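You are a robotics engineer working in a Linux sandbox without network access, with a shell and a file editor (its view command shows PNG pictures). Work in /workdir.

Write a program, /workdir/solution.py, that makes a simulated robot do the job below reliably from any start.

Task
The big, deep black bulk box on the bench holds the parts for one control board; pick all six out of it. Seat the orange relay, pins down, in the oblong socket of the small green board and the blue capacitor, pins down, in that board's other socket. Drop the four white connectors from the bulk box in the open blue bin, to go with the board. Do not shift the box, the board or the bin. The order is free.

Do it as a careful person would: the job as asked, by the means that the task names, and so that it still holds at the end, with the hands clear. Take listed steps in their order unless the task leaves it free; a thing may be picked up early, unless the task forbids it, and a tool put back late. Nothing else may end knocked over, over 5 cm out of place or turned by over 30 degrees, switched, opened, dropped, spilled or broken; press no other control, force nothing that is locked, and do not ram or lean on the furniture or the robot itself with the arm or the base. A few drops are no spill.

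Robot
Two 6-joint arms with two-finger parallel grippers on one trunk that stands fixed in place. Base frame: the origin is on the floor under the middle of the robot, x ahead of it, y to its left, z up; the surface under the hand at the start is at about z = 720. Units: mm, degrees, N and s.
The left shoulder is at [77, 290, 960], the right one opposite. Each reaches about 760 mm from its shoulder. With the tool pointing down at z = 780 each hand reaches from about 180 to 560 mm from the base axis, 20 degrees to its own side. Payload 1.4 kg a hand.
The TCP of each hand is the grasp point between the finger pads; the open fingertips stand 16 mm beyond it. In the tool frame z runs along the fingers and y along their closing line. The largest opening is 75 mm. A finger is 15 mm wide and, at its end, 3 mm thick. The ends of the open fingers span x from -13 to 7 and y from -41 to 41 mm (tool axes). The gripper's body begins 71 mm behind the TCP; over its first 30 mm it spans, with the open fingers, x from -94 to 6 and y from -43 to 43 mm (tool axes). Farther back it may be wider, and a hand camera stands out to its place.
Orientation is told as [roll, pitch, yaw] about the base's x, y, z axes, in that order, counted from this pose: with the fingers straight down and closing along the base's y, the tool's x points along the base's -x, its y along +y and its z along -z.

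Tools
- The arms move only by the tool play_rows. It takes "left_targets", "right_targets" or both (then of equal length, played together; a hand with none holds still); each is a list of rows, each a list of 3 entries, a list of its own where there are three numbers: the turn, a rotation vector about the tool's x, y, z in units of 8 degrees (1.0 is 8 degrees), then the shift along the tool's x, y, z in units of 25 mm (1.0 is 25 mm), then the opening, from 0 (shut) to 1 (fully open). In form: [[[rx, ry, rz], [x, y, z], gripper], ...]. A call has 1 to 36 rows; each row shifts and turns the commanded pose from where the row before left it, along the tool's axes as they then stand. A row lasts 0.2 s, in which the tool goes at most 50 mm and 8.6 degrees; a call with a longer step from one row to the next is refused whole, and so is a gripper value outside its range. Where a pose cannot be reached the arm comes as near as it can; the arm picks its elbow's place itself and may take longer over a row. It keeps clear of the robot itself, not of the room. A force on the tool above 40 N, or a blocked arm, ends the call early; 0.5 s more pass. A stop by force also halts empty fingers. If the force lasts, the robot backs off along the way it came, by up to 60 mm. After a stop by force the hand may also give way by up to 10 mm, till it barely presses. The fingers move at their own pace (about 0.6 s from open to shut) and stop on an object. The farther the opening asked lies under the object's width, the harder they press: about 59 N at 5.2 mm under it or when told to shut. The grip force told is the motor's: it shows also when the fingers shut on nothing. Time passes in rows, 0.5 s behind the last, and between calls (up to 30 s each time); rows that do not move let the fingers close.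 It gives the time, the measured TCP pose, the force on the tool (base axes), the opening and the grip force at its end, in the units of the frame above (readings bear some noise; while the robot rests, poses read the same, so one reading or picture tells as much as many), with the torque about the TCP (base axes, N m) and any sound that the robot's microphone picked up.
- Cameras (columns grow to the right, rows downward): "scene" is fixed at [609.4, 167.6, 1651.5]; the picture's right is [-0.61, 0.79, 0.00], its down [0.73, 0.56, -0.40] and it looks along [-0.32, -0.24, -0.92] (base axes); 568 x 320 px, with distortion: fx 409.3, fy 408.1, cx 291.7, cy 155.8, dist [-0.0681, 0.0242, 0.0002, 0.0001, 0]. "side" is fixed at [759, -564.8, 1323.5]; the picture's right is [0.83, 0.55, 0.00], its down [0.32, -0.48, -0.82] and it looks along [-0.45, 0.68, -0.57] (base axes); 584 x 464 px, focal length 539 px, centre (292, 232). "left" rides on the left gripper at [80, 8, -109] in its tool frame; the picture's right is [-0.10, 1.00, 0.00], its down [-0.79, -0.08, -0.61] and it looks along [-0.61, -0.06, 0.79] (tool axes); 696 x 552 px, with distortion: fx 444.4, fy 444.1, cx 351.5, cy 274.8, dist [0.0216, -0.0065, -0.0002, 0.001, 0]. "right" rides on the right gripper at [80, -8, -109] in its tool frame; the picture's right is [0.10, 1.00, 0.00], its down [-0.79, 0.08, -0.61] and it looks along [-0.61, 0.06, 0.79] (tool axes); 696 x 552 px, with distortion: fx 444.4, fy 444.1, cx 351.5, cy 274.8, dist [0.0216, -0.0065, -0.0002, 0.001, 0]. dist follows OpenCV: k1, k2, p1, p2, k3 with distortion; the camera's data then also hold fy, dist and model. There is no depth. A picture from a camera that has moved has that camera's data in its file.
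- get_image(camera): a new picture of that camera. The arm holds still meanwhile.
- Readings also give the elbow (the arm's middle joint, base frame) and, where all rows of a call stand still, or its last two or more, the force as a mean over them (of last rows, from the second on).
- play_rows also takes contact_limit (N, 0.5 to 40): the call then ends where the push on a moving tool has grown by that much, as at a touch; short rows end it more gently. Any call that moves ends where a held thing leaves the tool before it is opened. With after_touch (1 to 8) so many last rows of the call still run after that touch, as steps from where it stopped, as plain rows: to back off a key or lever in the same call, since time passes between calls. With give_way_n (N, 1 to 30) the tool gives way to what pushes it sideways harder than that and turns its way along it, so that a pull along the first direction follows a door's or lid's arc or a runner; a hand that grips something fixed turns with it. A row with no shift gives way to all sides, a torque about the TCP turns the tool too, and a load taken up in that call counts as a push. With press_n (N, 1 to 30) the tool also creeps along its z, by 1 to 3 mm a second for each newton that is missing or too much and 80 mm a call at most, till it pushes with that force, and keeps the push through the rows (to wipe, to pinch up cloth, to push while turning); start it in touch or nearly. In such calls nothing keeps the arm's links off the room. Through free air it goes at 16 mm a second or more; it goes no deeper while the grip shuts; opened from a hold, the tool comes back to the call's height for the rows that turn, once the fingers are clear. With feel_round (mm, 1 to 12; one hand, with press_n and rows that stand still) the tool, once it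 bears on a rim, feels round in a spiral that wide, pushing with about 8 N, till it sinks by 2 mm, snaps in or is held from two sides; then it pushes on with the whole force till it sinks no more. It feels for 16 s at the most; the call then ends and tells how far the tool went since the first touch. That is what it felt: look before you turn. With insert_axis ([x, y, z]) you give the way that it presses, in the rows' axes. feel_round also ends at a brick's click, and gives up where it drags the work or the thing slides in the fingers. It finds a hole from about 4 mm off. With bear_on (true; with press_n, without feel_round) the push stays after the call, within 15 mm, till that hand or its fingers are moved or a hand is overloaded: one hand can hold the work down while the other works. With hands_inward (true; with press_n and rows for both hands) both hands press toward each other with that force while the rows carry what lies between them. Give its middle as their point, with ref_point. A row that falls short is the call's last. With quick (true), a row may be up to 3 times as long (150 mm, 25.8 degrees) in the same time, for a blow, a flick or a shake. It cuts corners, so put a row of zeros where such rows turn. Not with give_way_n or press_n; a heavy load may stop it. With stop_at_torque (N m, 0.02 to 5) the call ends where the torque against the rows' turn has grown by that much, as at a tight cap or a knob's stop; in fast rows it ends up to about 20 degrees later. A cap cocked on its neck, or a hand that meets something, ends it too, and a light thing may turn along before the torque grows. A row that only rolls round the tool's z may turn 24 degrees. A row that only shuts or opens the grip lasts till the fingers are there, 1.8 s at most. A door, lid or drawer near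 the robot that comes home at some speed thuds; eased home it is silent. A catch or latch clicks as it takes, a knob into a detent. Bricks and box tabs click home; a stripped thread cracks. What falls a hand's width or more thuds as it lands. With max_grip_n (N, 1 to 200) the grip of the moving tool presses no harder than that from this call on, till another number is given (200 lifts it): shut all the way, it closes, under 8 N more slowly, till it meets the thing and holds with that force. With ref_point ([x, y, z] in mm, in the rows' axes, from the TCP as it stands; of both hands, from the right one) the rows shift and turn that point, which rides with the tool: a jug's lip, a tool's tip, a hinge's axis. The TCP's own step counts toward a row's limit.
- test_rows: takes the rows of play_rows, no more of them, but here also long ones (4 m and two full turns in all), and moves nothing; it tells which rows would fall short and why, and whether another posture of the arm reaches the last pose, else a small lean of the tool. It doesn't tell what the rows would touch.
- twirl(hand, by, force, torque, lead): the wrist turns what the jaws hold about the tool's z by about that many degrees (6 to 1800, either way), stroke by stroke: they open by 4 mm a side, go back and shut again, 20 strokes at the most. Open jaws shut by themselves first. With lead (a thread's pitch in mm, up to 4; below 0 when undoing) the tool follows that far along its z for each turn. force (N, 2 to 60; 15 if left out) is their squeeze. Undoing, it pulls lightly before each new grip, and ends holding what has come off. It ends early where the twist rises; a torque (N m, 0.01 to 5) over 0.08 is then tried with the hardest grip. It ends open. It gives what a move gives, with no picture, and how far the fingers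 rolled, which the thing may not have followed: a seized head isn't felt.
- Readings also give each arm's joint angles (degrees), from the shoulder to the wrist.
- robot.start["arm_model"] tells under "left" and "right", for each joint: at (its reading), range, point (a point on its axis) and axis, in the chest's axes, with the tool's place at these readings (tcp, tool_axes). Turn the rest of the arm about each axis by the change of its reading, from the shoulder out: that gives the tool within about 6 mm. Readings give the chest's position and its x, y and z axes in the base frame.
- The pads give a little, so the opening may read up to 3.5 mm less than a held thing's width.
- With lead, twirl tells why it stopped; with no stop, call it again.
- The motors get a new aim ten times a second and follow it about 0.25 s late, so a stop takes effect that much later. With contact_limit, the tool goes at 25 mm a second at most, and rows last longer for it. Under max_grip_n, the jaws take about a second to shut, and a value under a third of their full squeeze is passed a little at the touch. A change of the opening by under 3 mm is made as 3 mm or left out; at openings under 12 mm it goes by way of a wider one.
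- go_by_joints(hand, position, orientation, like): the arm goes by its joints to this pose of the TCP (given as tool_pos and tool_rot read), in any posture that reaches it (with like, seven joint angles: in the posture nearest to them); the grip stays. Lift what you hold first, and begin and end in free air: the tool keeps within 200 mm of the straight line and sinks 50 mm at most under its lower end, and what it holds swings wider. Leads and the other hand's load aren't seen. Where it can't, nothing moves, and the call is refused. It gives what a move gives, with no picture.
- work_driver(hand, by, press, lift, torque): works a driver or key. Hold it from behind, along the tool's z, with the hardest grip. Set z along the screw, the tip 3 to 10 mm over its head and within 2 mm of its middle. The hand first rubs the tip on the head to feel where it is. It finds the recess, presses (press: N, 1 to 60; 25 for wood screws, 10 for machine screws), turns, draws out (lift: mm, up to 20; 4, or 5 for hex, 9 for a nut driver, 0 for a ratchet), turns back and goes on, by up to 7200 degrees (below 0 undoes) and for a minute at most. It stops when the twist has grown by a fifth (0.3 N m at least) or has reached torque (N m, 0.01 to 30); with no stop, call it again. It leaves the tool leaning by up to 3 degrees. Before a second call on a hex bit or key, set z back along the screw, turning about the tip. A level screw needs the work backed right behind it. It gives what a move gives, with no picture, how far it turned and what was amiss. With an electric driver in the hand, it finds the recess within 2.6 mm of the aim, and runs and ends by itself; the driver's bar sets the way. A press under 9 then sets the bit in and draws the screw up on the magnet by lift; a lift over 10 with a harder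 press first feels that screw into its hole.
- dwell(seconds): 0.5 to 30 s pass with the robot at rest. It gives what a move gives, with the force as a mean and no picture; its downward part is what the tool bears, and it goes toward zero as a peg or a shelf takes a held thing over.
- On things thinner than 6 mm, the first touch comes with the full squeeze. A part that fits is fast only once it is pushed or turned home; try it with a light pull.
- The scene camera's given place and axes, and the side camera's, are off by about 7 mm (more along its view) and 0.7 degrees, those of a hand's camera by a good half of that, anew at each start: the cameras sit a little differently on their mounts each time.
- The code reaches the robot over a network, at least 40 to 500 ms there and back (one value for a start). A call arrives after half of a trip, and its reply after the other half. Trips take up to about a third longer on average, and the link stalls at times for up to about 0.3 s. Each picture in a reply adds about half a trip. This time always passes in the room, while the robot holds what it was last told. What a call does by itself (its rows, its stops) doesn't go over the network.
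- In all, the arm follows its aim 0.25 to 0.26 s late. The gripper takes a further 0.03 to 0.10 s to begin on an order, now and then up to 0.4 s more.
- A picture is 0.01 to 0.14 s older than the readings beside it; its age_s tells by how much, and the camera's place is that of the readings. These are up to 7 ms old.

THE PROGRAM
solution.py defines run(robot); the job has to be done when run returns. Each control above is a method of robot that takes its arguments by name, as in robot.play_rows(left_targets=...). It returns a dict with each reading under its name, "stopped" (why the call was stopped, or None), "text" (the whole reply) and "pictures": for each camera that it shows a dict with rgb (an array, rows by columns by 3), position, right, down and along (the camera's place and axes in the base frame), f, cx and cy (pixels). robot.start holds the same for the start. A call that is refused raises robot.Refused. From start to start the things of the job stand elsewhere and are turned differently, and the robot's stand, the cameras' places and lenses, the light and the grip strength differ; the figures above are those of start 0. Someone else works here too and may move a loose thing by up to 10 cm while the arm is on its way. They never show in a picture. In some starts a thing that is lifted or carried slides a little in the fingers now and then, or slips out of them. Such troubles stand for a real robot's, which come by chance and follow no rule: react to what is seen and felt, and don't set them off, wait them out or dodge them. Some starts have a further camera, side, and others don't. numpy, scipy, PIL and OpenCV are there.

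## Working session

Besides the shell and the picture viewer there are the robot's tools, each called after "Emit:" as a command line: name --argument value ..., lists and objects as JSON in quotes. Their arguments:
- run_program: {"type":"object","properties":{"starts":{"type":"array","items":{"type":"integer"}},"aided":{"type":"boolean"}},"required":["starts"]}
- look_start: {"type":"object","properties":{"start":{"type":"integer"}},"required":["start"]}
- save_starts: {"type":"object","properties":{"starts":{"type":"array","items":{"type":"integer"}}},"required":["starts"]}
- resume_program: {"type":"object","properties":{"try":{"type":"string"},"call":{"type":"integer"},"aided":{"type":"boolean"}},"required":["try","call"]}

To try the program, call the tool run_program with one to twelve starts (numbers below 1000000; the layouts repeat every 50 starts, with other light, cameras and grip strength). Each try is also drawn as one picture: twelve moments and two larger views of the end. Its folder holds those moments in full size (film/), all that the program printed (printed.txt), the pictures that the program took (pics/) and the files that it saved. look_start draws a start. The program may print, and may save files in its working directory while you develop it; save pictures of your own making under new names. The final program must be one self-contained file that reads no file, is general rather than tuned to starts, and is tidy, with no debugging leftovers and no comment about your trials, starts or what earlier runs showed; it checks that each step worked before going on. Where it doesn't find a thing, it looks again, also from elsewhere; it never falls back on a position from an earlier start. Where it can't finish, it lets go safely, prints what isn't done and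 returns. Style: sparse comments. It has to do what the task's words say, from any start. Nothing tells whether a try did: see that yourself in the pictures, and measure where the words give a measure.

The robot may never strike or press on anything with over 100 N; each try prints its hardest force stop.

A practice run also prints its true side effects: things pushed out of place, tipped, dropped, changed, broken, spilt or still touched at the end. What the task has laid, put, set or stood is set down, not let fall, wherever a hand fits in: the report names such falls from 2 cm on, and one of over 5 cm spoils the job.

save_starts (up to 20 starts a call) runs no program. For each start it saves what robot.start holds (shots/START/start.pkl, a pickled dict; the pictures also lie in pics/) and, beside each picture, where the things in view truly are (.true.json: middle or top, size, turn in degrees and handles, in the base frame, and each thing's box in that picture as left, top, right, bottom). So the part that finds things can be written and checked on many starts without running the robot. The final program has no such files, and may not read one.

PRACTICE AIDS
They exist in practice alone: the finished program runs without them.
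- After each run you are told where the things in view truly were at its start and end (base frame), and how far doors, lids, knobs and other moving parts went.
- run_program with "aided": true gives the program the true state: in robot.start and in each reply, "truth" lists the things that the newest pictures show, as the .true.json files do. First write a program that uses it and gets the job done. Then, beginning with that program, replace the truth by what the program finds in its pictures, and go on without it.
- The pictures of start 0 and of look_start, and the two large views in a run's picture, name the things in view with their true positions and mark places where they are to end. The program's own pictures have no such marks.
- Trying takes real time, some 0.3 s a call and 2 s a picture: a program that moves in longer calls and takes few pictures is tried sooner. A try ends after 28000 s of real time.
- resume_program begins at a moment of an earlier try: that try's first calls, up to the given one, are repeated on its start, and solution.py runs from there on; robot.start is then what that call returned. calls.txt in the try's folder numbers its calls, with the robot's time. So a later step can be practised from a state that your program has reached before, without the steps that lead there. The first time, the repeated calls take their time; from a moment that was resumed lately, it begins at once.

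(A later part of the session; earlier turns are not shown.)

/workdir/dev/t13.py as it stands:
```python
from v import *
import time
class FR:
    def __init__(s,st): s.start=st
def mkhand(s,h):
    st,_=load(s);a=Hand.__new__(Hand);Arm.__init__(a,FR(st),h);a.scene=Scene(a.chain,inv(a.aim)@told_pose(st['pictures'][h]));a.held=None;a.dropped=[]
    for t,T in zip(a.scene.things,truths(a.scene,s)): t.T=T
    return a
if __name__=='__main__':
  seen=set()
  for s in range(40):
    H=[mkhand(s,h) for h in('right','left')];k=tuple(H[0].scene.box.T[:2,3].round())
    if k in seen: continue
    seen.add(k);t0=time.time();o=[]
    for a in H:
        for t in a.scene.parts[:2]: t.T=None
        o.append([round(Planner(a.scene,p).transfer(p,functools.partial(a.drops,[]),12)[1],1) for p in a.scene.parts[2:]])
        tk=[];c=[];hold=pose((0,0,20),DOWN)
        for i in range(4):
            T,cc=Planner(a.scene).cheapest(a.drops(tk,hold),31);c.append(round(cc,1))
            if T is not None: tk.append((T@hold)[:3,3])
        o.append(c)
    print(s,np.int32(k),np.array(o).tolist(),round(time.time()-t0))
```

Emit:
run_program --starts '[18,26,118,126,3,16,39,74]'

```text
start 18: the program ran to its end; ended at 684 s after 365 calls; force stops 0; side effects: none; picture: runs/023_start18/film.png
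truly, at the start (base frame, mm): orange relay middle [410.0, 105.0, 736.0], turned -90.0 degrees; green board relay socket top [419.0, -172.0, 728.0], turned -155.0 degrees; blue capacitor middle [470.0, 105.0, 738.0], turned -90.0 degrees; green board capacitor socket top [364.0, -198.0, 728.0], turned -155.0 degrees; white connector middle [470.0, 200.0, 732.0], turned -70.0 degrees; blue parts bin middle [645.0, 10.0, 745.0], turned -90.0 degrees; white connector middle [475.0, 160.0, 732.0], turned -20.0 degrees; white connector middle [415.0, 200.0, 732.0], turned -90.0 degrees; white connector middle [410.0, 160.0, 732.0], turned -45.0 degrees; black bulk box middle [430.0, 160.0, 762.0], turned 0.0 degrees; green control board middle [382.0, -176.0, 727.0], turned -155.0 degrees; parts scale tare button middle [604.0, 285.0, 739.0], slid to -0.0 (shut 0.0, open 2.0); board brush middle [610.0, 180.0, 736.0], turned 0.0 degrees; job card middle [450.0, 500.0, 720.0], turned -90.0 degrees; flux remover spray button middle [720.0, 185.0, 862.0], slid to -0.0 (shut 0.0, open 3.0); flux remover can middle [720.0, 185.0, 785.0], turned -90.0 degrees
truly, at the end (base frame, mm): orange relay middle [419.0, -171.0, 740.0], turned -155.0 degrees; green board relay socket top [419.0, -172.0, 728.0], turned -155.0 degrees; blue capacitor middle [363.0, -197.0, 742.0], turned 131.0 degrees; green board capacitor socket top [364.0, -197.0, 728.0], turned -155.0 degrees; white connector middle [632.0, 9.0, 732.0], turned -65.0 degrees; blue parts bin middle [645.0, 10.0, 745.0], turned -90.0 degrees; white connector middle [615.0, -5.0, 731.0], turned 13.0 degrees; white connector middle [334.0, 63.0, 732.0], turned 0.0 degrees; white connector middle [644.0, -63.0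, 732.0], turned 85.0 degrees; green control board middle [382.0, -176.0, 727.0], turned -155.0 degrees; black bulk box middle [430.0, 160.0, 762.0], turned 0.0 degrees; job card middle [450.0, 500.0, 720.0], turned -90.0 degrees; blue wiping cloth middle [532.0, -542.0, 801.0], its own corners [[410.0, -416.0, 801.0], [405.0, -655.0, 802.0], [647.0, -662.0, 801.0], [651.0, -423.0, 801.0]], 100% lying open; parts scale tare button middle [604.0, 285.0, 739.0], slid to -0.0 (shut 0.0, open 2.0); board brush middle [610.0, 180.0, 736.0], turned 0.0 degrees; top cabinet drawer middle [524.0, -540.0, 670.0], slid to 0.0 (shut 0.0, open 420.0)
truly, parts that move: parts scale tare button slides from 0 (shut) to 2 (open) mm: -0 at the start, -0 to -0 on the way, -0 at the end; flux remover spray button slides from 0 (shut) to 3 (open) mm: -0 at the start, -0 to -0 on the way, -0 at the end; top cabinet drawer slides from 0 (shut) to 420 (open) mm: 0 at the start, 0 to 0 on the way, 0 at the end; print button slides from 0 (shut) to 3 (open) mm: -0 at the start, -0 to -0 on the way, -0 at the end; label printer switch turns from 0 (shut) to 60 (open) degrees: 0 at the start, 0 to 0 on the way, 0 at the end
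[53] Setback: the board is not where it was
[201] Setback: the connector is not where it was
[299] Setback: no connector is to be found
[306] review 3 2
[328] Setback: no connector is to be found
[335] review 3 2
[357] Setback: no connector is to be found
[364] review 3 2
[365] Not done: 1 x connector not in place (no connector is to be found).
[365] real 882 cpu 86 sim 684 pics 157

start 26: the program ran to its end; ended at 605 s after 325 calls; force stops 0; side effects: none; picture: runs/023_start26/film.png
truly, at the start (base frame, mm): orange relay middle [410.0, 105.0, 736.0], turned -90.0 degrees; green board relay socket top [404.0, -107.0, 728.0], turned -51.0 degrees; blue capacitor middle [470.0, 105.0, 738.0], turned -90.0 degrees; green board capacitor socket top [442.0, -154.0, 728.0], turned -51.0 degrees; white connector middle [470.0, 200.0, 732.0], turned -70.0 degrees; blue parts bin middle [645.0, 10.0, 745.0], turned -90.0 degrees; white connector middle [475.0, 160.0, 732.0], turned -20.0 degrees; white connector middle [415.0, 200.0, 732.0], turned -90.0 degrees; white connector middle [410.0, 160.0, 732.0], turned -45.0 degrees; green control board middle [417.0, -142.0, 727.0], turned -51.0 degrees; black bulk box middle [430.0, 160.0, 762.0], turned 0.0 degrees; sponge middle [630.0, -160.0, 736.0]; board brush middle [610.0, 180.0, 736.0], turned 0.0 degrees; parts scale tare button middle [604.0, 285.0, 739.0], slid to -0.0 (shut 0.0, open 2.0)
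truly, at the end (base frame, mm): orange relay middle [406.0, -107.0, 740.0], turned 129.0 degrees; green board relay socket top [404.0, -107.0, 728.0], turned -51.0 degrees; blue capacitor middle [442.0, -154.0, 742.0], turned -116.0 degrees; green board capacitor socket top [442.0, -154.0, 728.0], turned -51.0 degrees; white connector middle [658.0, 8.0, 733.0], turned 34.0 degrees; blue parts bin middle [645.0, 10.0, 745.0], turned -90.0 degrees; white connector middle [689.0, -9.0, 732.0], turned -134.0 degrees; white connector middle [660.0, -53.0, 732.0], turned 79.0 degrees; white connector middle [649.0, -31.0, 733.0], turned 35.0 degrees; black bulk box middle [430.0, 159.0, 762.0], turned 0.0 degrees; job card middle [450.0, 500.0, 720.0], turned -90.0 degrees; blue wiping cloth middle [532.0, -542.0, 801.0], its own corners [[410.0, -416.0, 801.0], [405.0, -655.0, 802.0], [647.0, -662.0, 801.0], [651.0, -423.0, 801.0]], 100% lying open; green control board middle [417.0, -142.0, 727.0], turned -51.0 degrees; parts scale tare button middle [604.0, 285.0, 739.0], slid to -0.0 (shut 0.0, open 2.0); board brush middle [610.0, 180.0, 736.0], turned 0.0 degrees; top cabinet drawer middle [524.0, -540.0, 670.0], slid to 0.0 (shut 0.0, open 420.0)
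truly, parts that move: parts scale tare button slides from 0 (shut) to 2 (open) mm: -0 at the start, -0 to -0 on the way, -0 at the end; top cabinet drawer slides from 0 (shut) to 420 (open) mm: 0 at the start, 0 to 0 on the way, 0 at the end; flux remover spray button slides from 0 (shut) to 3 (open) mm: -0 at the start, -0 to -0 on the way, -0 at the end; print button slides from 0 (shut) to 3 (open) mm: -0 at the start, -0 to -0 on the way, -0 at the end; label printer switch turns from 0 (shut) to 60 (open) degrees: 0 at the start, 0 to 0 on the way, 0 at the end
[14] Setback: the relay is not where it was
[324] review 4 2
[325] real 730 cpu 60 sim 605 pics 128

start 118: the program ran to its end; ended at 563 s after 316 calls; force stops 0; side effects: none; picture: runs/023_start118/film.png
truly, at the start (base frame, mm): orange relay middle [410.0, 105.0, 736.0], turned -90.0 degrees; green board relay socket top [419.0, -172.0, 728.0], turned -155.0 degrees; blue capacitor middle [470.0, 105.0, 738.0], turned -90.0 degrees; green board capacitor socket top [364.0, -198.0, 728.0], turned -155.0 degrees; white connector middle [470.0, 200.0, 732.0], turned -70.0 degrees; blue parts bin middle [645.0, 10.0, 745.0], turned -90.0 degrees; white connector middle [475.0, 160.0, 732.0], turned -20.0 degrees; white connector middle [415.0, 200.0, 732.0], turned -90.0 degrees; white connector middle [410.0, 160.0, 732.0], turned -45.0 degrees; black bulk box middle [430.0, 160.0, 762.0], turned 0.0 degrees; green control board middle [382.0, -176.0, 727.0], turned -155.0 degrees; board brush middle [610.0, 180.0, 736.0], turned 0.0 degrees; parts scale tare button middle [604.0, 285.0, 739.0], slid to -0.0 (shut 0.0, open 2.0); flux remover spray button middle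 [720.0, 185.0, 862.0], slid to -0.0 (shut 0.0, open 3.0); flux remover can middle [720.0, 185.0, 785.0], turned -90.0 degrees; job card middle [450.0, 500.0, 720.0], turned -90.0 degrees
truly, at the end (base frame, mm): orange relay middle [419.0, -171.0, 740.0], turned -155.0 degrees; green board relay socket top [418.0, -172.0, 728.0], turned -155.0 degrees; blue capacitor middle [363.0, -198.0, 742.0], turned -139.0 degrees; green board capacitor socket top [364.0, -197.0, 728.0], turned -155.0 degrees; white connector middle [611.0, -41.0, 731.0], turned -72.0 degrees; blue parts bin middle [645.0, 10.0, 745.0], turned -90.0 degrees; white connector middle [666.0, -9.0, 731.0], turned 113.0 degrees; white connector middle [661.0, -60.0, 732.0], turned 30.0 degrees; white connector middle [688.0, -17.0, 731.0], turned 39.0 degrees; green control board middle [382.0, -176.0, 727.0], turned -155.0 degrees; black bulk box middle [430.0, 160.0, 762.0], turned 0.0 degrees; job card middle [450.0, 500.0, 720.0], turned -90.0 degrees; blue wiping cloth middle [532.0, -542.0, 801.0], its own corners [[410.0, -416.0, 801.0], [405.0, -655.0, 802.0], [647.0, -662.0, 801.0], [651.0, -423.0, 801.0]], 100% lying open; parts scale tare button middle [604.0, 285.0, 739.0], slid to -0.0 (shut 0.0, open 2.0); board brush middle [610.0, 180.0, 736.0], turned 0.0 degrees; top cabinet drawer middle [524.0, -540.0, 670.0], slid to 0.0 (shut 0.0, open 420.0)
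truly, parts that move: parts scale tare button slides from 0 (shut) to 2 (open) mm: -0 at the start, -0 to -0 on the way, -0 at the end; flux remover spray button slides from 0 (shut) to 3 (open) mm: -0 at the start, -0 to -0 on the way, -0 at the end; top cabinet drawer slides from 0 (shut) to 420 (open) mm: 0 at the start, 0 to 0 on the way, 0 at the end; print button slides from 0 (shut) to 3 (open) mm: -0 at the start, -0 to -0 on the way, -0 at the end; label printer switch turns from 0 (shut) to 60 (open) degrees: 0 at the start, 0 to 0 on the way, 0 at the end
[315] review 4 2
[316] real 690 cpu 56 sim 563 pics 121

start 126: the program ran to its end; ended at 507 s after 280 calls; force stops 0; side effects: none; picture: runs/023_start126/film.png
truly, at the start (base frame, mm): orange relay middle [410.0, 105.0, 736.0], turned -90.0 degrees; green board relay socket top [404.0, -107.0, 728.0], turned -51.0 degrees; blue capacitor middle [470.0, 105.0, 738.0], turned -90.0 degrees; green board capacitor socket top [442.0, -154.0, 728.0], turned -51.0 degrees; white connector middle [470.0, 200.0, 732.0], turned -70.0 degrees; blue parts bin middle [645.0, 10.0, 745.0], turned -90.0 degrees; white connector middle [475.0, 160.0, 732.0], turned -20.0 degrees; white connector middle [415.0, 200.0, 732.0], turned -90.0 degrees; white connector middle [410.0, 160.0, 732.0], turned -45.0 degrees; black bulk box middle [430.0, 160.0, 762.0], turned 0.0 degrees; green control board middle [417.0, -142.0, 727.0], turned -51.0 degrees; board brush middle [610.0, 180.0, 736.0], turned 0.0 degrees; parts scale tare button middle [604.0, 285.0, 739.0], slid to -0.0 (shut 0.0, open 2.0); flux remover spray button middle [720.0, 185.0, 862.0], slid to -0.0 (shut 0.0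, open 3.0); job card middle [450.0, 500.0, 720.0], turned -90.0 degrees; flux remover can middle [720.0, 185.0, 785.0], turned -90.0 degrees
truly, at the end (base frame, mm): orange relay middle [405.0, -106.0, 740.0], turned 129.0 degrees; green board relay socket top [404.0, -107.0, 728.0], turned -51.0 degrees; blue capacitor middle [442.0, -154.0, 742.0], turned -159.0 degrees; green board capacitor socket top [442.0, -154.0, 728.0], turned -51.0 degrees; white connector middle [647.0, -69.0, 731.0], turned 178.0 degrees; blue parts bin middle [645.0, 10.0, 745.0], turned -90.0 degrees; white connector middle [675.0, -11.0, 732.0], turned 161.0 degrees; white connector middle [668.0, -57.0, 732.0], turned 16.0 degrees; white connector middle [636.0, -49.0, 732.0], turned 58.0 degrees; black bulk box middle [430.0, 160.0, 762.0], turned 0.0 degrees; job card middle [450.0, 500.0, 720.0], turned -90.0 degrees; blue wiping cloth middle [532.0, -542.0, 801.0], its own corners [[409.0, -416.0, 801.0], [405.0, -655.0, 802.0], [646.0, -662.0, 801.0], [651.0, -423.0, 801.0]], 100% lying open; green control board middle [417.0, -142.0, 727.0], turned -51.0 degrees; parts scale tare button middle [604.0, 285.0, 739.0], slid to -0.0 (shut 0.0, open 2.0); board brush middle [610.0, 180.0, 736.0], turned 0.0 degrees; top cabinet drawer middle [524.0, -540.0, 670.0], slid to 0.0 (shut 0.0, open 420.0)
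truly, parts that move: parts scale tare button slides from 0 (shut) to 2 (open) mm: -0 at the start, -0 to -0 on the way, -0 at the end; flux remover spray button slides from 0 (shut) to 3 (open) mm: -0 at the start, -0 to -0 on the way, -0 at the end; top cabinet drawer slides from 0 (shut) to 420 (open) mm: 0 at the start, 0 to 0 on the way, 0 at the end; print button slides from 0 (shut) to 3 (open) mm: -0 at the start, -0 to -0 on the way, -0 at the end; label printer switch turns from 0 (shut) to 60 (open) degrees: 0 at the start, 0 to 0 on the way, 0 at the end
[279] review 4 2
[280] real 605 cpu 48 sim 507 pics 111

start 3: the program ran to its end; ended at 354 s after 199 calls; force stops 0; side effects: none; picture: runs/023_start3/film.png
truly, at the start (base frame, mm): orange relay middle [410.0, 55.0, 736.0], turned -90.0 degrees; green board relay socket top [407.0, -194.0, 728.0], turned -114.0 degrees; blue capacitor middle [470.0, 55.0, 738.0], turned -90.0 degrees; green board capacitor socket top [383.0, -249.0, 728.0], turned -114.0 degrees; white connector middle [470.0, 150.0, 732.0], turned -70.0 degrees; blue parts bin middle [645.0, -40.0, 745.0], turned -90.0 degrees; white connector middle [475.0, 110.0, 732.0], turned -20.0 degrees; white connector middle [415.0, 150.0, 732.0], turned -90.0 degrees; white connector middle [410.0, 110.0, 732.0], turned -45.0 degrees; black bulk box middle [430.0, 110.0, 762.0], turned 0.0 degrees; green control board middle [382.0, -221.0, 727.0], turned -114.0 degrees; board brush middle [610.0, 130.0, 736.0], turned 0.0 degrees; parts scale tare button middle [604.0, 235.0, 739.0], slid to -0.0 (shut 0.0, open 2.0); job card middle [450.0, 450.0, 720.0], turned -90.0 degrees; flux remover spray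 button middle [720.0, 135.0, 862.0], slid to -0.0 (shut 0.0, open 3.0); sponge middle [630.0, -210.0, 736.0]
truly, at the end (base frame, mm): orange relay middle [408.0, -193.0, 740.0], turned -115.0 degrees; green board relay socket top [407.0, -194.0, 728.0], turned -114.0 degrees; blue capacitor middle [382.0, -249.0, 742.0], turned -127.0 degrees; green board capacitor socket top [383.0, -249.0, 728.0], turned -114.0 degrees; white connector middle [642.0, -101.0, 732.0], turned 111.0 degrees; blue parts bin middle [645.0, -40.0, 745.0], turned -90.0 degrees; white connector middle [648.0, -43.0, 732.0], turned -121.0 degrees; white connector middle [639.0, -62.0, 732.0], turned 165.0 degrees; white connector middle [665.0, -63.0, 731.0], turned -10.0 degrees; green control board middle [382.0, -221.0, 727.0], turned -114.0 degrees; job card middle [450.0, 450.0, 720.0], turned -90.0 degrees; black bulk box middle [430.0, 110.0, 762.0], turned 0.0 degrees; blue wiping cloth middle [532.0, -592.0, 801.0], its own corners [[409.0, -466.0, 801.0], [405.0, -705.0, 802.0], [646.0, -712.0, 801.0], [651.0, -473.0, 801.0]], 100% lying open; parts scale tare button middle [604.0, 235.0, 739.0], slid to -0.0 (shut 0.0, open 2.0); sponge middle [630.0, -210.0, 736.0]; board brush middle [610.0, 130.0, 736.0], turned 0.0 degrees
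truly, parts that move: parts scale tare button slides from 0 (shut) to 2 (open) mm: -0 at the start, -0 to -0 on the way, -0 at the end; flux remover spray button slides from 0 (shut) to 3 (open) mm: -0 at the start, -0 to -0 on the way, -0 at the end; top cabinet drawer slides from 0 (shut) to 420 (open) mm: 0 at the start, 0 to 0 on the way, 0 at the end; print button slides from 0 (shut) to 3 (open) mm: -0 at the start, -0 to -0 on the way, -0 at the end; label printer switch turns from 0 (shut) to 60 (open) degrees: 0 at the start, 0 to 0 on the way, 0 at the end
[198] review 4 2
[199] real 422 cpu 38 sim 354 pics 80

start 16: the program ran to its end; ended at 718 s after 347 calls; force stops 0; side effects: none; picture: runs/023_start16/film.png
truly, at the start (base frame, mm): orange relay middle [410.0, 55.0, 736.0], turned -90.0 degrees; green board relay socket top [491.0, -119.0, 728.0], turned -108.0 degrees; blue capacitor middle [470.0, 55.0, 738.0], turned -90.0 degrees; green board capacitor socket top [473.0, -176.0, 728.0], turned -108.0 degrees; white connector middle [470.0, 150.0, 732.0], turned -70.0 degrees; blue parts bin middle [645.0, -40.0, 745.0], turned -90.0 degrees; white connector middle [475.0, 110.0, 732.0], turned -20.0 degrees; white connector middle [415.0, 150.0, 732.0], turned -90.0 degrees; white connector middle [410.0, 110.0, 732.0], turned -45.0 degrees; black bulk box middle [430.0, 110.0, 762.0], turned 0.0 degrees; parts scale tare button middle [604.0, 235.0, 739.0], slid to -0.0 (shut 0.0, open 2.0); green control board middle [469.0, -148.0, 727.0], turned -108.0 degrees; board brush middle [610.0, 130.0, 736.0], turned 0.0 degrees; job card middle [450.0, 450.0, 720.0], turned -90.0 degrees; flux remover spray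 button middle [720.0, 135.0, 862.0], slid to -0.0 (shut 0.0, open 3.0); flux remover can middle [720.0, 135.0, 785.0], turned -90.0 degrees
truly, at the end (base frame, mm): orange relay middle [490.0, -119.0, 740.0], turned -108.0 degrees; green board relay socket top [491.0, -119.0, 728.0], turned -108.0 degrees; blue capacitor middle [472.0, -177.0, 742.0], turned -121.0 degrees; green board capacitor socket top [473.0, -176.0, 728.0], turned -108.0 degrees; white connector middle [622.0, -63.0, 731.0], turned -66.0 degrees; blue parts bin middle [645.0, -40.0, 745.0], turned -90.0 degrees; white connector middle [662.0, -23.0, 732.0], turned -154.0 degrees; white connector middle [654.0, -104.0, 732.0], turned 65.0 degrees; white connector middle [672.0, -51.0, 732.0], turned 34.0 degrees; job card middle [450.0, 450.0, 720.0], turned -90.0 degrees; green control board middle [469.0, -148.0, 727.0], turned -108.0 degrees; black bulk box middle [430.0, 110.0, 762.0], turned 0.0 degrees; blue wiping cloth middle [532.0, -592.0, 801.0], its own corners [[409.0, -466.0, 801.0], [405.0, -705.0, 802.0], [646.0, -712.0, 801.0], [651.0, -473.0, 801.0]], 100% lying open; blue ink pad middle [450.0, 600.0, 726.0], turned -90.0 degrees; parts scale tare button middle [604.0, 235.0, 739.0], slid to -0.0 (shut 0.0, open 2.0); sponge middle [630.0, -210.0, 736.0]
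truly, parts that move: parts scale tare button slides from 0 (shut) to 2 (open) mm: -0 at the start, -0 to -0 on the way, -0 at the end; flux remover spray button slides from 0 (shut) to 3 (open) mm: -0 at the start, -0 to -0 on the way, -0 at the end; print button slides from 0 (shut) to 3 (open) mm: -0 at the start, -0 to -0 on the way, -0 at the end; label printer switch turns from 0 (shut) to 60 (open) degrees: 0 at the start, 0 to 0 on the way, 0 at the end
[346] review 4 2
[347] real 805 cpu 52 sim 718 pics 134

start 39: the program ran to its end; ended at 472 s after 252 calls; force stops 0; side effects: none; picture: runs/023_start39/film.png
truly, at the start (base frame, mm): orange relay middle [360.0, 105.0, 736.0], turned -90.0 degrees; green board relay socket top [345.0, -68.0, 728.0], turned -140.0 degrees; blue capacitor middle [420.0, 105.0, 738.0], turned -90.0 degrees; green board capacitor socket top [300.0, -106.0, 728.0], turned -140.0 degrees; white connector middle [420.0, 200.0, 732.0], turned -70.0 degrees; blue parts bin middle [595.0, 10.0, 745.0], turned -90.0 degrees; white connector middle [425.0, 160.0, 732.0], turned -20.0 degrees; white connector middle [365.0, 200.0, 732.0], turned -90.0 degrees; white connector middle [360.0, 160.0, 732.0], turned -45.0 degrees; green control board middle [311.0, -81.0, 727.0], turned -140.0 degrees; black bulk box middle [380.0, 160.0, 762.0], turned 0.0 degrees; parts scale tare button middle [554.0, 285.0, 739.0], slid to -0.0 (shut 0.0, open 2.0); board brush middle [560.0, 180.0, 736.0], turned 0.0 degrees; flux remover spray button middle [670.0, 185.0, 862.0], slid to -0.0 (shut 0.0, open 3.0); job card middle [400.0, 500.0, 720.0], turned -90.0 degrees; sponge middle [580.0, -160.0, 736.0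]
truly, at the end (base frame, mm): orange relay middle [344.0, -68.0, 740.0], turned -140.0 degrees; green board relay socket top [345.0, -68.0, 728.0], turned -140.0 degrees; blue capacitor middle [300.0, -106.0, 742.0], turned -110.0 degrees; green board capacitor socket top [300.0, -106.0, 728.0], turned -140.0 degrees; white connector middle [564.0, 18.0, 732.0], turned -17.0 degrees; blue parts bin middle [595.0, 10.0, 745.0], turned -90.0 degrees; white connector middle [611.0, -48.0, 731.0], turned -146.0 degrees; white connector middle [605.0, 11.0, 732.0], turned 75.0 degrees; white connector middle [586.0, -26.0, 732.0], turned 87.0 degrees; blue wiping cloth middle [482.0, -542.0, 801.0], its own corners [[359.0, -416.0, 801.0], [355.0, -655.0, 802.0], [596.0, -662.0, 801.0], [601.0, -423.0, 801.0]], 100% lying open; job card middle [400.0, 500.0, 720.0], turned -90.0 degrees; black bulk box middle [380.0, 159.0, 762.0], turned 0.0 degrees; parts scale tare button middle [554.0, 285.0, 739.0], slid to -0.0 (shut 0.0, open 2.0); green control board middle [311.0, -81.0, 727.0], turned -140.0 degrees; board brush middle [560.0, 180.0, 736.0], turned 0.0 degrees; top cabinet drawer middle [474.0, -540.0, 670.0], slid to 0.0 (shut 0.0, open 420.0)
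truly, parts that move: parts scale tare button slides from 0 (shut) to 2 (open) mm: -0 at the start, -0 to -0 on the way, -0 at the end; flux remover spray button slides from 0 (shut) to 3 (open) mm: -0 at the start, -0 to -0 on the way, -0 at the end; top cabinet drawer slides from 0 (shut) to 420 (open) mm: 0 at the start, 0 to 0 on the way, 0 at the end; print button slides from 0 (shut) to 3 (open) mm: -0 at the start, -0 to -0 on the way, -0 at the end; label printer switch turns from 0 (shut) to 60 (open) degrees: 0 at the start, 0 to 0 on the way, 0 at the end
[120] Setback: the connector is not where it was
[251] review 4 2
[252] real 557 cpu 43 sim 472 pics 103

start 74: the program ran to its end; ended at 340 s after 193 calls; force stops 0; side effects: none; picture: runs/023_start74/film.png
truly, at the start (base frame, mm): orange relay middle [360.0, 55.0, 736.0], turned -90.0 degrees; green board relay socket top [340.0, -219.0, 728.0], turned 159.0 degrees; blue capacitor middle [420.0, 55.0, 738.0], turned -90.0 degrees; green board capacitor socket top [284.0, -197.0, 728.0], turned 159.0 degrees; white connector middle [420.0, 150.0, 732.0], turned -70.0 degrees; blue parts bin middle [595.0, -40.0, 745.0], turned -90.0 degrees; white connector middle [425.0, 110.0, 732.0], turned -20.0 degrees; white connector middle [365.0, 150.0, 732.0], turned -90.0 degrees; white connector middle [360.0, 110.0, 732.0], turned -45.0 degrees; black bulk box middle [380.0, 110.0, 762.0], turned 0.0 degrees; green control board middle [312.0, -195.0, 727.0], turned 159.0 degrees; board brush middle [560.0, 130.0, 736.0], turned 0.0 degrees; parts scale tare button middle [554.0, 235.0, 739.0], slid to -0.0 (shut 0.0, open 2.0); flux remover spray button middle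 [670.0, 135.0, 862.0], slid to -0.0 (shut 0.0, open 3.0); job card middle [400.0, 450.0, 720.0], turned -90.0 degrees; flux remover can middle [670.0, 135.0, 785.0], turned -90.0 degrees
truly, at the end (base frame, mm): orange relay middle [341.0, -218.0, 740.0], turned -21.0 degrees; green board relay socket top [340.0, -219.0, 728.0], turned 159.0 degrees; blue capacitor middle [284.0, -197.0, 742.0], turned -106.0 degrees; green board capacitor socket top [284.0, -197.0, 728.0], turned 159.0 degrees; white connector middle [618.0, 12.0, 731.0], turned 0.0 degrees; blue parts bin middle [595.0, -40.0, 745.0], turned -90.0 degrees; white connector middle [622.0, -57.0, 732.0], turned -88.0 degrees; white connector middle [596.0, -99.0, 732.0], turned -38.0 degrees; white connector middle [592.0, -52.0, 731.0], turned 57.0 degrees; job card middle [400.0, 450.0, 720.0], turned -90.0 degrees; green control board middle [312.0, -195.0, 727.0], turned 159.0 degrees; blue wiping cloth middle [482.0, -592.0, 801.0], its own corners [[359.0, -466.0, 801.0], [355.0, -705.0, 802.0], [596.0, -712.0, 801.0], [601.0, -473.0, 801.0]], 100% lying open; black bulk box middle [380.0, 110.0, 762.0], turned 0.0 degrees; parts scale tare button middle [554.0, 235.0, 739.0], slid to -0.0 (shut 0.0, open 2.0); blue ink pad middle [400.0, 600.0, 726.0], turned -90.0 degrees; sponge middle [580.0, -210.0, 736.0]
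truly, parts that move: parts scale tare button slides from 0 (shut) to 2 (open) mm: -0 at the start, -0 to -0 on the way, -0 at the end; flux remover spray button slides from 0 (shut) to 3 (open) mm: -0 at the start, -0 to -0 on the way, -0 at the end; top cabinet drawer slides from 0 (shut) to 420 (open) mm: 0 at the start, 0 to 0 on the way, 0 at the end; print button slides from 0 (shut) to 3 (open) mm: -0 at the start, -0 to -0 on the way, -0 at the end; label printer switch turns from 0 (shut) to 60 (open) degrees: 0 at the start, 0 to 0 on the way, 0 at the end
[10] Setback: the capacitor is not where it was
[192] review 4 2
[193] real 420 cpu 37 sim 340 pics 80
```

```bash
cd /workdir/dev; cat lg.sh; cat v.py; bash lg.sh 023_start18 190 310 | grep -v "move" | cut -c1-220
```

```text
# lg.sh run from to [grep]
awk -v a=$2 -v b=$3 '{n=substr($1,2)+0; if(n>=a&&n<=b)print}' /workdir/runs/$1/log.txt | grep -E "${4:-.}" | sed 's/ droop \[[^]]*\]//; s/ dq \[[^]]*\]//' | tr -s ' ' | cut -c1-230
from t5 import *
KN={k.name:k for k in (RELAY,CAPACITOR,CONNECTOR,BOX,BIN,BOARD)}
def loadrun(r): 
    L=pickle.load(open(f'/workdir/runs/{r}/log.pkl','rb'))
    C={e['side']:colour_cast({'rgb':cv2.imdecode(e['pic']['rgb'],-1)}) for e in L[:2]}
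    for e in L: e['cast']=C[e['side']]
    return L
def view_of(e):
    v=View({**e['pic'],'rgb':cv2.imdecode(e['pic']['rgb'],-1)},e['cast']);v.mask_gripper(e['mount'],e['width']);return v
if __name__=='__main__':
    # v.py scale cols [crop] run:idx,idx ...
    sc,cols=float(sys.argv[1]),int(sys.argv[2]);ims=[];roi=None;plain=False
    for a in sys.argv[3:]:
        if a=='plain': plain=True;continue
        if ':' not in a: roi=int(a);continue
        r,ii=a.split(':');L=loadrun(r)
        for i in ii.split(','):
            e=L[int(i)];v=view_of(e)
            im=draw(v,[] if plain else [(KN[n],T) for n,T,f in e['items']],sc,roi and (v.project(apply(inv(e['mount']),(0,0,22))),roi),.8)
            cv2.putText(im,f"{r[-7:]}#{i}",(3,12),0,.45,(255,255,0),1);ims.append(im if roi else im[:int(len(im)*.85)])
    save('/tmp/a.png',montage(ims,cols))
[190 341s] look#77 l [ 370.1 98.7 745.6] hold 14/31 w13.4 [-3.5 -0.0 12.5] d[ 0.0 0.0 0.0 0.0 -0.0 0.0]
[193 345s] look#78 l [ 369.9 99.0 774.2] con:90/100/1 con:94/38/0 con*:83/100/0 con*:63/70/0 con*:18/100/0 con*:32/74/0
[197 357s] plan r connector [ 470.1 199.3 728.6] up 1.0 cost inf
[197 357s] plan r connector [ 474.9 159.4 728.7] up 1.0 cost 13.8
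[197 357s] plan r connector [ 382.4 89.0 728.6] up 1.0 cost 9.8
[197 357s] look#79 r [ 302.9 30.1 921.0] box:83/58/3 bin:100/26/3 con*:93/100/1 con*:94/100/1 con*:74/100/0 con*:31/55/0 con*:31/63/0 con*:59/31/0 con*:3/35/0 con*:10/62/0
[199 363s] look#80 r [ 378.4 87.0 858.8] con:96/100/5 con:95/100/0 con:92/100/3 box:96/25/2 bin:98/22/4 con*:99/33/0 con*:15/100/0
[201 366s] look#81 r [ 379.4 86.4 794.1] con:95/100/1 con:98/21/2 con:0/89/0 con*:0/89/0 con*:8/60/1 con*:25/100/0 con*:22/100/0
[201 366s] Setback: the connector is not where it was
[203 369s] plan r connector [ 470.5 197.9 728.6] up 1.0 cost 17.5
[203 369s] plan r connector [ 475.3 158.1 728.6] up 1.0 cost 15.9
[203 369s] look#82 r [ 381.8 87.4 855.9] con:89/100/2 con:95/100/0 box:85/27/7 bin:98/34/3
[205 378s] look#83 r [ 467.5 153.1 852.8] con:93/100/2 con:91/100/1 box:100/24/0 con*:75/69/1
[207 381s] look#84 r [ 471.2 155.9 802.3] con:90/100/14 con:94/100/1 box:100/22/3 con*:0/100/0 con*:0/56/0
[209 384s] look#85 r [ 473.6 153.3 766.3] con:93/48/1 con:93/93/2 con*:1/100/0 con*:0/85/0 con*:3/45/0 con*:0/54/0 con*:0/48/0
[212 389s] look#86 r [ 473.4 152.0 743.8] con:88/54/23 con:67/100/29 con*:3/45/0 con*:0/79/0 con*:2/58/0 con*:3/100/0
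[215 394s] look#87 r [ 472.0 149.6 753.2] con:81/100/6 hold 18/38 w14.7 [-6.2 -0.0 17.6] d[ 0.0 0.0 0.0 -0.0 0.0 -0.0]
[218 404s] look#88 r [635.6 -31.8 854.6] hold 4/38 w14.7 [-6.2 -0.0 17.6] d[ 0.0 0.0 0.0 -0.0 0.0 -0.0]
[220 408s] look#89 r [635.9 -28.9 780.7] hold 14/38 w14.7 [-6.2 -0.0 17.6] d[ 0.0 0.0 0.0 -0.0 0.0 -0.0]
[222 410s] look#90 r [634.4 -30.0 753.1] hold 5/38 w14.7 [-6.2 -0.0 17.6] d[ 0.0 0.0 0.0 -0.0 0.0 -0.0]
[225 415s] plan r connector [ 470.1 198.7 728.5] up 1.0 cost inf
[225 415s] plan r connector [ 334.1 62.8 728.4] up 1.0 cost inf
[225 415s] look#91 r [635.7 -30.6 780.4]
[229 425s] plan l connector [ 459.0 209.1 731.9] up 1.0 cost 4.4
[229 425s] plan l connector [ 327.8 74.4 731.8] up 1.0 cost inf
[229 425s] look#92 l [ 388.1 205.2 940.5] box:98/46/3 con*:93/100/1 con*:79/96/1
[231 430s] look#93 l [ 460.0 209.9 861.5] con:90/100/11 con:84/100/2 box:92/22/2
[233 433s] look#94 l [ 456.7 212.6 799.6] con:83/100/3 con:86/100/1 con*:48/45/0
[235 435s] look#95 l [ 458.4 213.0 765.5] con:84/100/2 con:85/86/2 con*:73/29/0 con*:42/52/0 con*:55/41/0
[238 440s] look#96 l [ 460.7 214.7 746.1] con:80/100/19 con:96/22/1 con*:53/39/0
[241 445s] look#97 l [ 463.9 214.2 761.7] con:86/53/1 hold 50/34 w13.4 [-2.7 -0.0 14.2] d[ 0.0 0.0 0.0 -0.0 -0.0 -0.0]
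[244 452s] look#98 l [ 369.0 98.9 858.6] con:85/47/5 hold 59/34 w13.4 [-2.7 -0.0 14.2] d[ 0.0 0.0 0.0 -0.0 -0.0 -0.0]
[246 456s] look#99 l [ 367.7 97.4 770.8] hold 41/34 w13.4 [-2.7 -0.0 14.2] d[ 0.0 0.0 0.0 -0.0 -0.0 -0.0]
[248 459s] look#100 l [ 367.9 97.3 747.0] hold 30/34 w13.4 [-2.7 -0.0 14.2] d[ 0.0 0.0 0.0 -0.0 -0.0 -0.0]
[251 463s] look#101 l [ 370.2 96.9 777.7] con*:84/100/0 con*:22/100/0 con*:55/27/0 con*:20/100/0 con*:55/27/0
[255 475s] plan r connector [ 382.0 89.9 728.4] up 1.0 cost 9.9
[255 475s] look#102 r [ 301.7 28.6 920.4] box:83/57/3 bin:100/25/2 con*:77/100/0 con*:35/51/1 con*:26/71/0 con*:16/86/1
[257 480s] look#103 r [ 378.6 90.4 858.5] con:88/100/6 box:99/25/2 bin:99/22/3 con*:11/100/0 con*:15/100/0
[259 483s] look#104 r [ 377.9 84.9 792.7] con:88/82/2 con*:22/100/0 con*:24/93/0
[261 486s] look#105 r [ 379.3 89.1 761.6] con*:26/100/0 con*:25/57/0 con*:14/58/0 con*:47/38/0 con*:4/43/0
[263 489s] look#106 r [ 378.3 89.3 743.1]
[266 493s] look#107 r [ 380.1 90.2 758.5] hold 26/38 w13.4 [-1.5 -0.0 13.5] d[ 0.0 0.0 0.0 -0.0 0.0 -0.0]
[269 500s] look#108 r [622.6 -12.4 853.6] bin:99/44/14 hold 18/38 w13.4 [-1.5 -0.0 13.5] d[ 0.0 0.0 0.0 -0.0 0.0 -0.0]
[271 503s] look#109 r [625.7 -12.9 798.4] hold 19/38 w13.4 [-1.5 -0.0 13.5] d[ 0.0 0.0 0.0 -0.0 0.0 -0.0]
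[273 506s] look#110 r [626.6 -12.0 772.8] hold 19/38 w13.4 [-1.5 -0.0 13.5] d[ 0.0 0.0 0.0 -0.0 0.0 -0.0]
[276 511s] look#111 r [628.2 -11.0 804.9] bin:99/40/6 con*:49/91/1 con*:73/46/0
[279 519s] look#112 r [543.9 -39.5 853.9] bin:92/74/5 con*:80/32/1 con*:59/100/0 con*:21/100/0 con*:64/88/0 con*:38/100/0 con*:47/89/0 con*:26/100/0 con*:4/59/0
[281 523s] look#113 r [ 349.7 77.9 908.9] box:95/75/3 con*:29/52/0 con*:16/86/0 con*:43/63/0 con*:30/100/0 con*:31/100/0 con*:27/100/0
[283 526s] look#114 r [ 295.4 19.6 960.3] con:74/73/4 box:84/73/1 bin:100/36/3 con*:44/54/0 con*:29/68/0 con*:34/79/0 con*:30/100/0 con*:26/100/0 con*:29/100/0 con*:22/100/0
[285 530s] look#115 r [ 293.7 118.5 941.5] box:89/49/1 con*:24/79/0 con*:37/83/0 con*:27/100/0 con*:26/92/0 con*:23/100/0
[287 533s] look#116 r [ 406.5 21.8 951.9] con:76/100/28 con:38/86/1 con*:51/86/0 box:96/74/3 bin:93/56/6 con*:96/31/0 con*:86/50/0 con*:27/100/2 con*:0/97/0
[289 536s] look#117 r [ 394.9 120.3 927.2] box:100/44/2 con*:14/82/0 con*:20/82/1
[291 540s] look#118 r [ 399.6 -127.5 926.0] boa:97/35/14 rel:100/76/0 con:50/100/24 con:50/78/5 box:93/26/1 bin:99/32/2 con*:98/44/0 con*:55/38/0 con*:27/100/0 con*:16/76/1 con*:44/38/0 con*:44/35/0 con*:54/21/0
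[293 544s] look#119 r [ 243.2 -106.0 928.7] boa:92/84/7 rel:100/76/1 cap:97/76/1 box:69/22/3 con*:30/100/0 con*:24/100/0 con*:60/66/0 con*:51/55/0
[295 548s] look#120 r [ 318.2 -242.8 929.9] boa:93/84/14 rel:99/76/0 cap:99/77/0 con*:39/68/0 con*:43/100/0 con*:52/63/0 con*:53/76/0
[297 553s] look#121 r [ 422.8 11.3 918.8] con:71/100/10 con:50/78/4 box:97/51/2 bin:93/60/4 con*:97/22/0 con*:30/36/0 con*:77/51/0 con*:98/31/0 con*:4/42/0 con*:5/53/0
[299 557s] look#122 r [ 511.2 -209.9 905.1] con:48/78/18 bin:94/66/5 con*:67/57/0 con*:78/53/0 con*:18/100/0 con*:24/100/0 con*:1/100/0 con*:31/100/0 con*:28/100/1
[299 557s] Setback: no connector is to be found
[300 557s] look#123 r [ 511.0 -210.1 905.4] con:46/87/2 bin:95/66/4
[302 562s] look#124 r [ 422.9 25.9 940.0] box:94/66/3 con*:51/23/0 con*:5/100/0 con*:7/46/0
[304 566s] look#125 r [ 574.8 -152.8 877.9] con:35/100/22 con*:35/100/7 box:96/35/7 bin:94/100/8 con*:72/100/2 con*:34/33/0
[306 570s] review 3 2
[306 570s] look#126 r [ 336.8 -183.9 943.6] boa:94/92/5 rel:99/77/2 cap:98/77/0
[308 574s] look#127 r [506.3 -50.1 910.6] con:60/100/8 con:64/59/25 box:96/34/1 bin:94/78/4 con*:46/58/0 con*:67/88/0 con*:16/100/0 con*:35/66/0 con*:27/46/1 con*:1/58/0 con*:8/47/0 con*:7/38/0
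[310 579s] look#128 r [ 419.6 21.2 896.3] box:92/80/3 con*:9/44/0 con*:3/100/0 con*:43/68/0 con*:24/88/0
```

```bash
cd /workdir/dev; python v.py 0.6 3 023_start18:83,92,112,113,114,115,116,117,121; cat pl.py; bash lg.sh 023_start18 300 370 | grep -v "move" | cut -c1-170
```

```text
# dry run of the plans for relay and capacitor
from t13 import *
from multiprocessing import Pool
def go(s):
    R,L=mkhand(s,'right'),mkhand(s,'left');o=[]
    for kind in sorted(SOCKETS,key=lambda k:-(R.scene.board.T@SOCKETS[k])[1,3]):
        j=int(kind is CAPACITOR)
        for n in range(4):
            care=.89**n;p=R.scene.parts[j]
            plan,c=Planner(R.scene,p,care).transfer(p,functools.partial(R.seats,kind),30)
            o.append(f'{kind.name[:3]} {c:.1f}')
            if c<7/care**2: break
            q=L.scene.parts[j];st=functools.partial(L.stands,kind,R.chain.point[0],Job.UPRIGHT)
            plan,c=Planner(L.scene,q,care).transfer(q,st)
            if not plan: o.append('L none');continue
            hold=squared(kind,inv(plan[0]));q.T=None;tool,_=Planner(L.scene).cheapest(st(hold),plan[1]+GAP)
            q.T=p.T=tool@hold;o.append(f'L {c:.1f}>{p.T[:2,3].round()} y{angle_about(Z,X,p.T[:3,0]):.0f}')
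        for h in(R,L): h.scene.parts[j].T=h.scene.board.T@SOCKETS[kind]
    return s,R.scene.box.T[:2,3].round().astype(int).tolist(),o
if __name__=='__main__':
    for s,b,o in Pool(2).imap(go,range(40)):
        if len(o)>2 or max(float(x.split()[1]) for x in o)>2.5: print(s,b,' | '.join(o))
[300 557s] look#123 r [ 511.0 -210.1 905.4] con:46/87/2 bin:95/66/4
[302 562s] look#124 r [ 422.9 25.9 940.0] box:94/66/3 con*:51/23/0 con*:5/100/0 con*:7/46/0
[304 566s] look#125 r [ 574.8 -152.8 877.9] con:35/100/22 con*:35/100/7 box:96/35/7 bin:94/100/8 con*:72/100/2 con*:34/33/0
[306 570s] review 3 2
[306 570s] look#126 r [ 336.8 -183.9 943.6] boa:94/92/5 rel:99/77/2 cap:98/77/0
[308 574s] look#127 r [506.3 -50.1 910.6] con:60/100/8 con:64/59/25 box:96/34/1 bin:94/78/4 con*:46/58/0 con*:67/88/0 con*:16/100/0 con*:35/66/0 con*:27/46/1 con*:1/58/0 
[310 579s] look#128 r [ 419.6 21.2 896.3] box:92/80/3 con*:9/44/0 con*:3/100/0 con*:43/68/0 con*:24/88/0
[312 582s] look#129 r [361.7 -22.5 950.9] box:97/88/3 con*:26/100/0 con*:36/100/0
[314 585s] look#130 r [ 386.0 77.2 930.5] box:97/44/3 con*:2/100/0 con*:46/24/0
[316 588s] look#131 r [468.6 -39.6 938.4] con:59/88/5 con:71/87/2 box:95/88/4 bin:95/35/5 con*:6/78/0 con*:22/100/0 con*:1/37/0
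[318 591s] look#132 r [ 489.7 50.6 900.6] box:96/45/1 con*:6/100/0 con*:4/76/0 con*:2/100/0 con*:45/100/0 con*:30/100/0 con*:33/100/0 con*:44/100/0
[320 595s] look#133 r [ 437.0 -175.3 925.1] boa:97/44/6 rel:99/77/0 box:94/34/2 bin:96/44/7 con*:2/36/0 con*:36/100/0 con*:36/100/0 con*:24/100/0
[322 599s] look#134 r [ 279.3 -129.2 932.6] boa:93/35/6 rel:95/47/0 box:97/27/1 con*:33/100/0 con*:38/73/0 con*:40/74/0 con*:30/64/0
[324 603s] look#135 r [ 336.3 -284.8 931.7] boa:94/87/7 rel:98/76/2 cap:97/76/0 con*:31/100/0 con*:36/100/0 con*:24/100/0 con*:37/42/0
[326 608s] look#136 r [474.2 -43.3 907.0] con:67/38/10 con:64/84/9 con:67/87/1 box:91/67/3 bin:93/36/4 con*:7/35/0 con*:9/82/3 con*:50/41/0 con*:1/34/0 con*:7/71/0 con*:0
[328 612s] look#137 r [ 543.9 -282.5 901.7] boa:83/25/20 rel:98/76/0 con:78/92/4 con:76/83/0 bin:95/57/5 con*:64/25/0 con*:50/53/0 con*:22/100/0 con*:21/100/0
[328 612s] Setback: no connector is to be found
[329 612s] look#138 r [ 543.8 -282.4 901.8] boa:83/25/3 rel:98/76/1 con:77/92/1 con:76/83/0 bin:97/57/5
[331 618s] look#139 r [ 285.7 140.2 928.9] con:73/42/1 box:87/88/3 bin:96/51/3 con*:16/100/0
[333 621s] look#140 r [ 537.2 47.9 861.0] con:82/43/15 con*:19/100/0
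[335 625s] review 3 2
[335 625s] look#141 r [ 330.1 -185.6 940.9] boa:94/92/5 rel:98/77/1 cap:98/77/0
[337 629s] look#142 r [ 302.0 26.4 921.5] con:90/55/5 box:85/55/5 bin:100/26/1 con*:24/83/1 con*:24/78/0 con*:27/100/0 con*:28/100/0 con*:26/100/0 con*:41/62/0
[339 633s] look#143 r [ 298.0 141.6 900.6] con:74/35/2 box:83/86/2 bin:98/44/3 con*:16/100/0 con*:41/60/0 con*:34/65/0 con*:16/59/0
[341 636s] look#144 r [ 247.9 76.3 946.2] boa:91/22/18 box:88/73/3 bin:98/39/1 con*:23/100/0 con*:22/100/0 con*:26/94/0 con*:24/100/0 con*:24/100/0
[343 640s] look#145 r [ 223.3 183.8 930.1] box:82/86/2 bin:93/24/2 con*:20/100/0 con*:54/48/0 con*:18/100/0 con*:17/100/0
[345 643s] look#146 r [ 347.5 97.4 923.2] con:76/52/3 box:96/42/3 bin:98/56/4 con*:11/100/0 con*:13/100/0 con*:38/45/0
[347 647s] look#147 r [ 310.6 203.7 888.2] box:98/60/1 bin:86/29/2 con*:21/100/0 con*:26/93/0 con*:37/71/0 con*:34/100/0
[349 651s] look#148 r [400.3 -73.6 923.5] boa:93/55/5 rel:98/76/1 cap:98/76/0 con:71/100/8 bin:95/38/1 con*:12/54/0 con*:11/82/0 con*:15/73/0 con*:28/81/0 con*:35/49/0
[351 655s] look#149 r [250.2 -59.6 934.5] boa:93/65/7 cap:95/78/1 box:82/28/2 con*:23/87/0 con*:60/55/0 con*:47/100/0 con*:30/100/0 con*:37/100/0
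[353 659s] look#150 r [ 333.7 -199.7 933.4] boa:91/84/11 rel:100/77/0 cap:98/76/0 con:58/96/2 con:83/29/2 con:88/36/1 bin:100/28/1 con*:26/46/0 con*:44/65/0 con*:39/100/0
[355 664s] look#151 r [ 371.9 85.9 898.9] box:86/33/3 bin:97/51/2 con*:7/100/0 con*:14/100/0
[357 668s] look#152 r [ 518.1 -124.5 893.0] con:75/100/11 con:67/56/2 con:77/89/0 bin:94/41/3 con*:20/37/0 con*:22/80/0 con*:20/93/0 con*:25/100/0 con*:38/62/0 con*:22/10
[357 668s] Setback: no connector is to be found
[358 668s] look#153 r [ 517.9 -124.5 893.3] con:75/100/1 con:66/54/1 con:78/89/0 bin:94/41/3
[360 673s] look#154 r [ 350.3 71.9 958.7] con:85/32/16 con:79/74/7 box:90/72/3 bin:100/31/2 con*:13/71/0
[362 676s] look#155 r [512.3 -51.7 906.7] con:53/100/11 con:63/53/1 con:71/87/1 box:97/30/1 bin:95/81/3 con*:48/47/0 con*:18/100/0 con*:28/60/0 con*:31/71/0
[364 680s] review 3 2
[364 680s] look#156 r [ 333.9 -185.8 941.2] boa:93/91/2 rel:98/77/0 cap:99/78/0
[365 684s] Not done: 1 x connector not in place (no connector is to be found).
[365 684s] real 882 cpu 86 sim 684 pics 157
```

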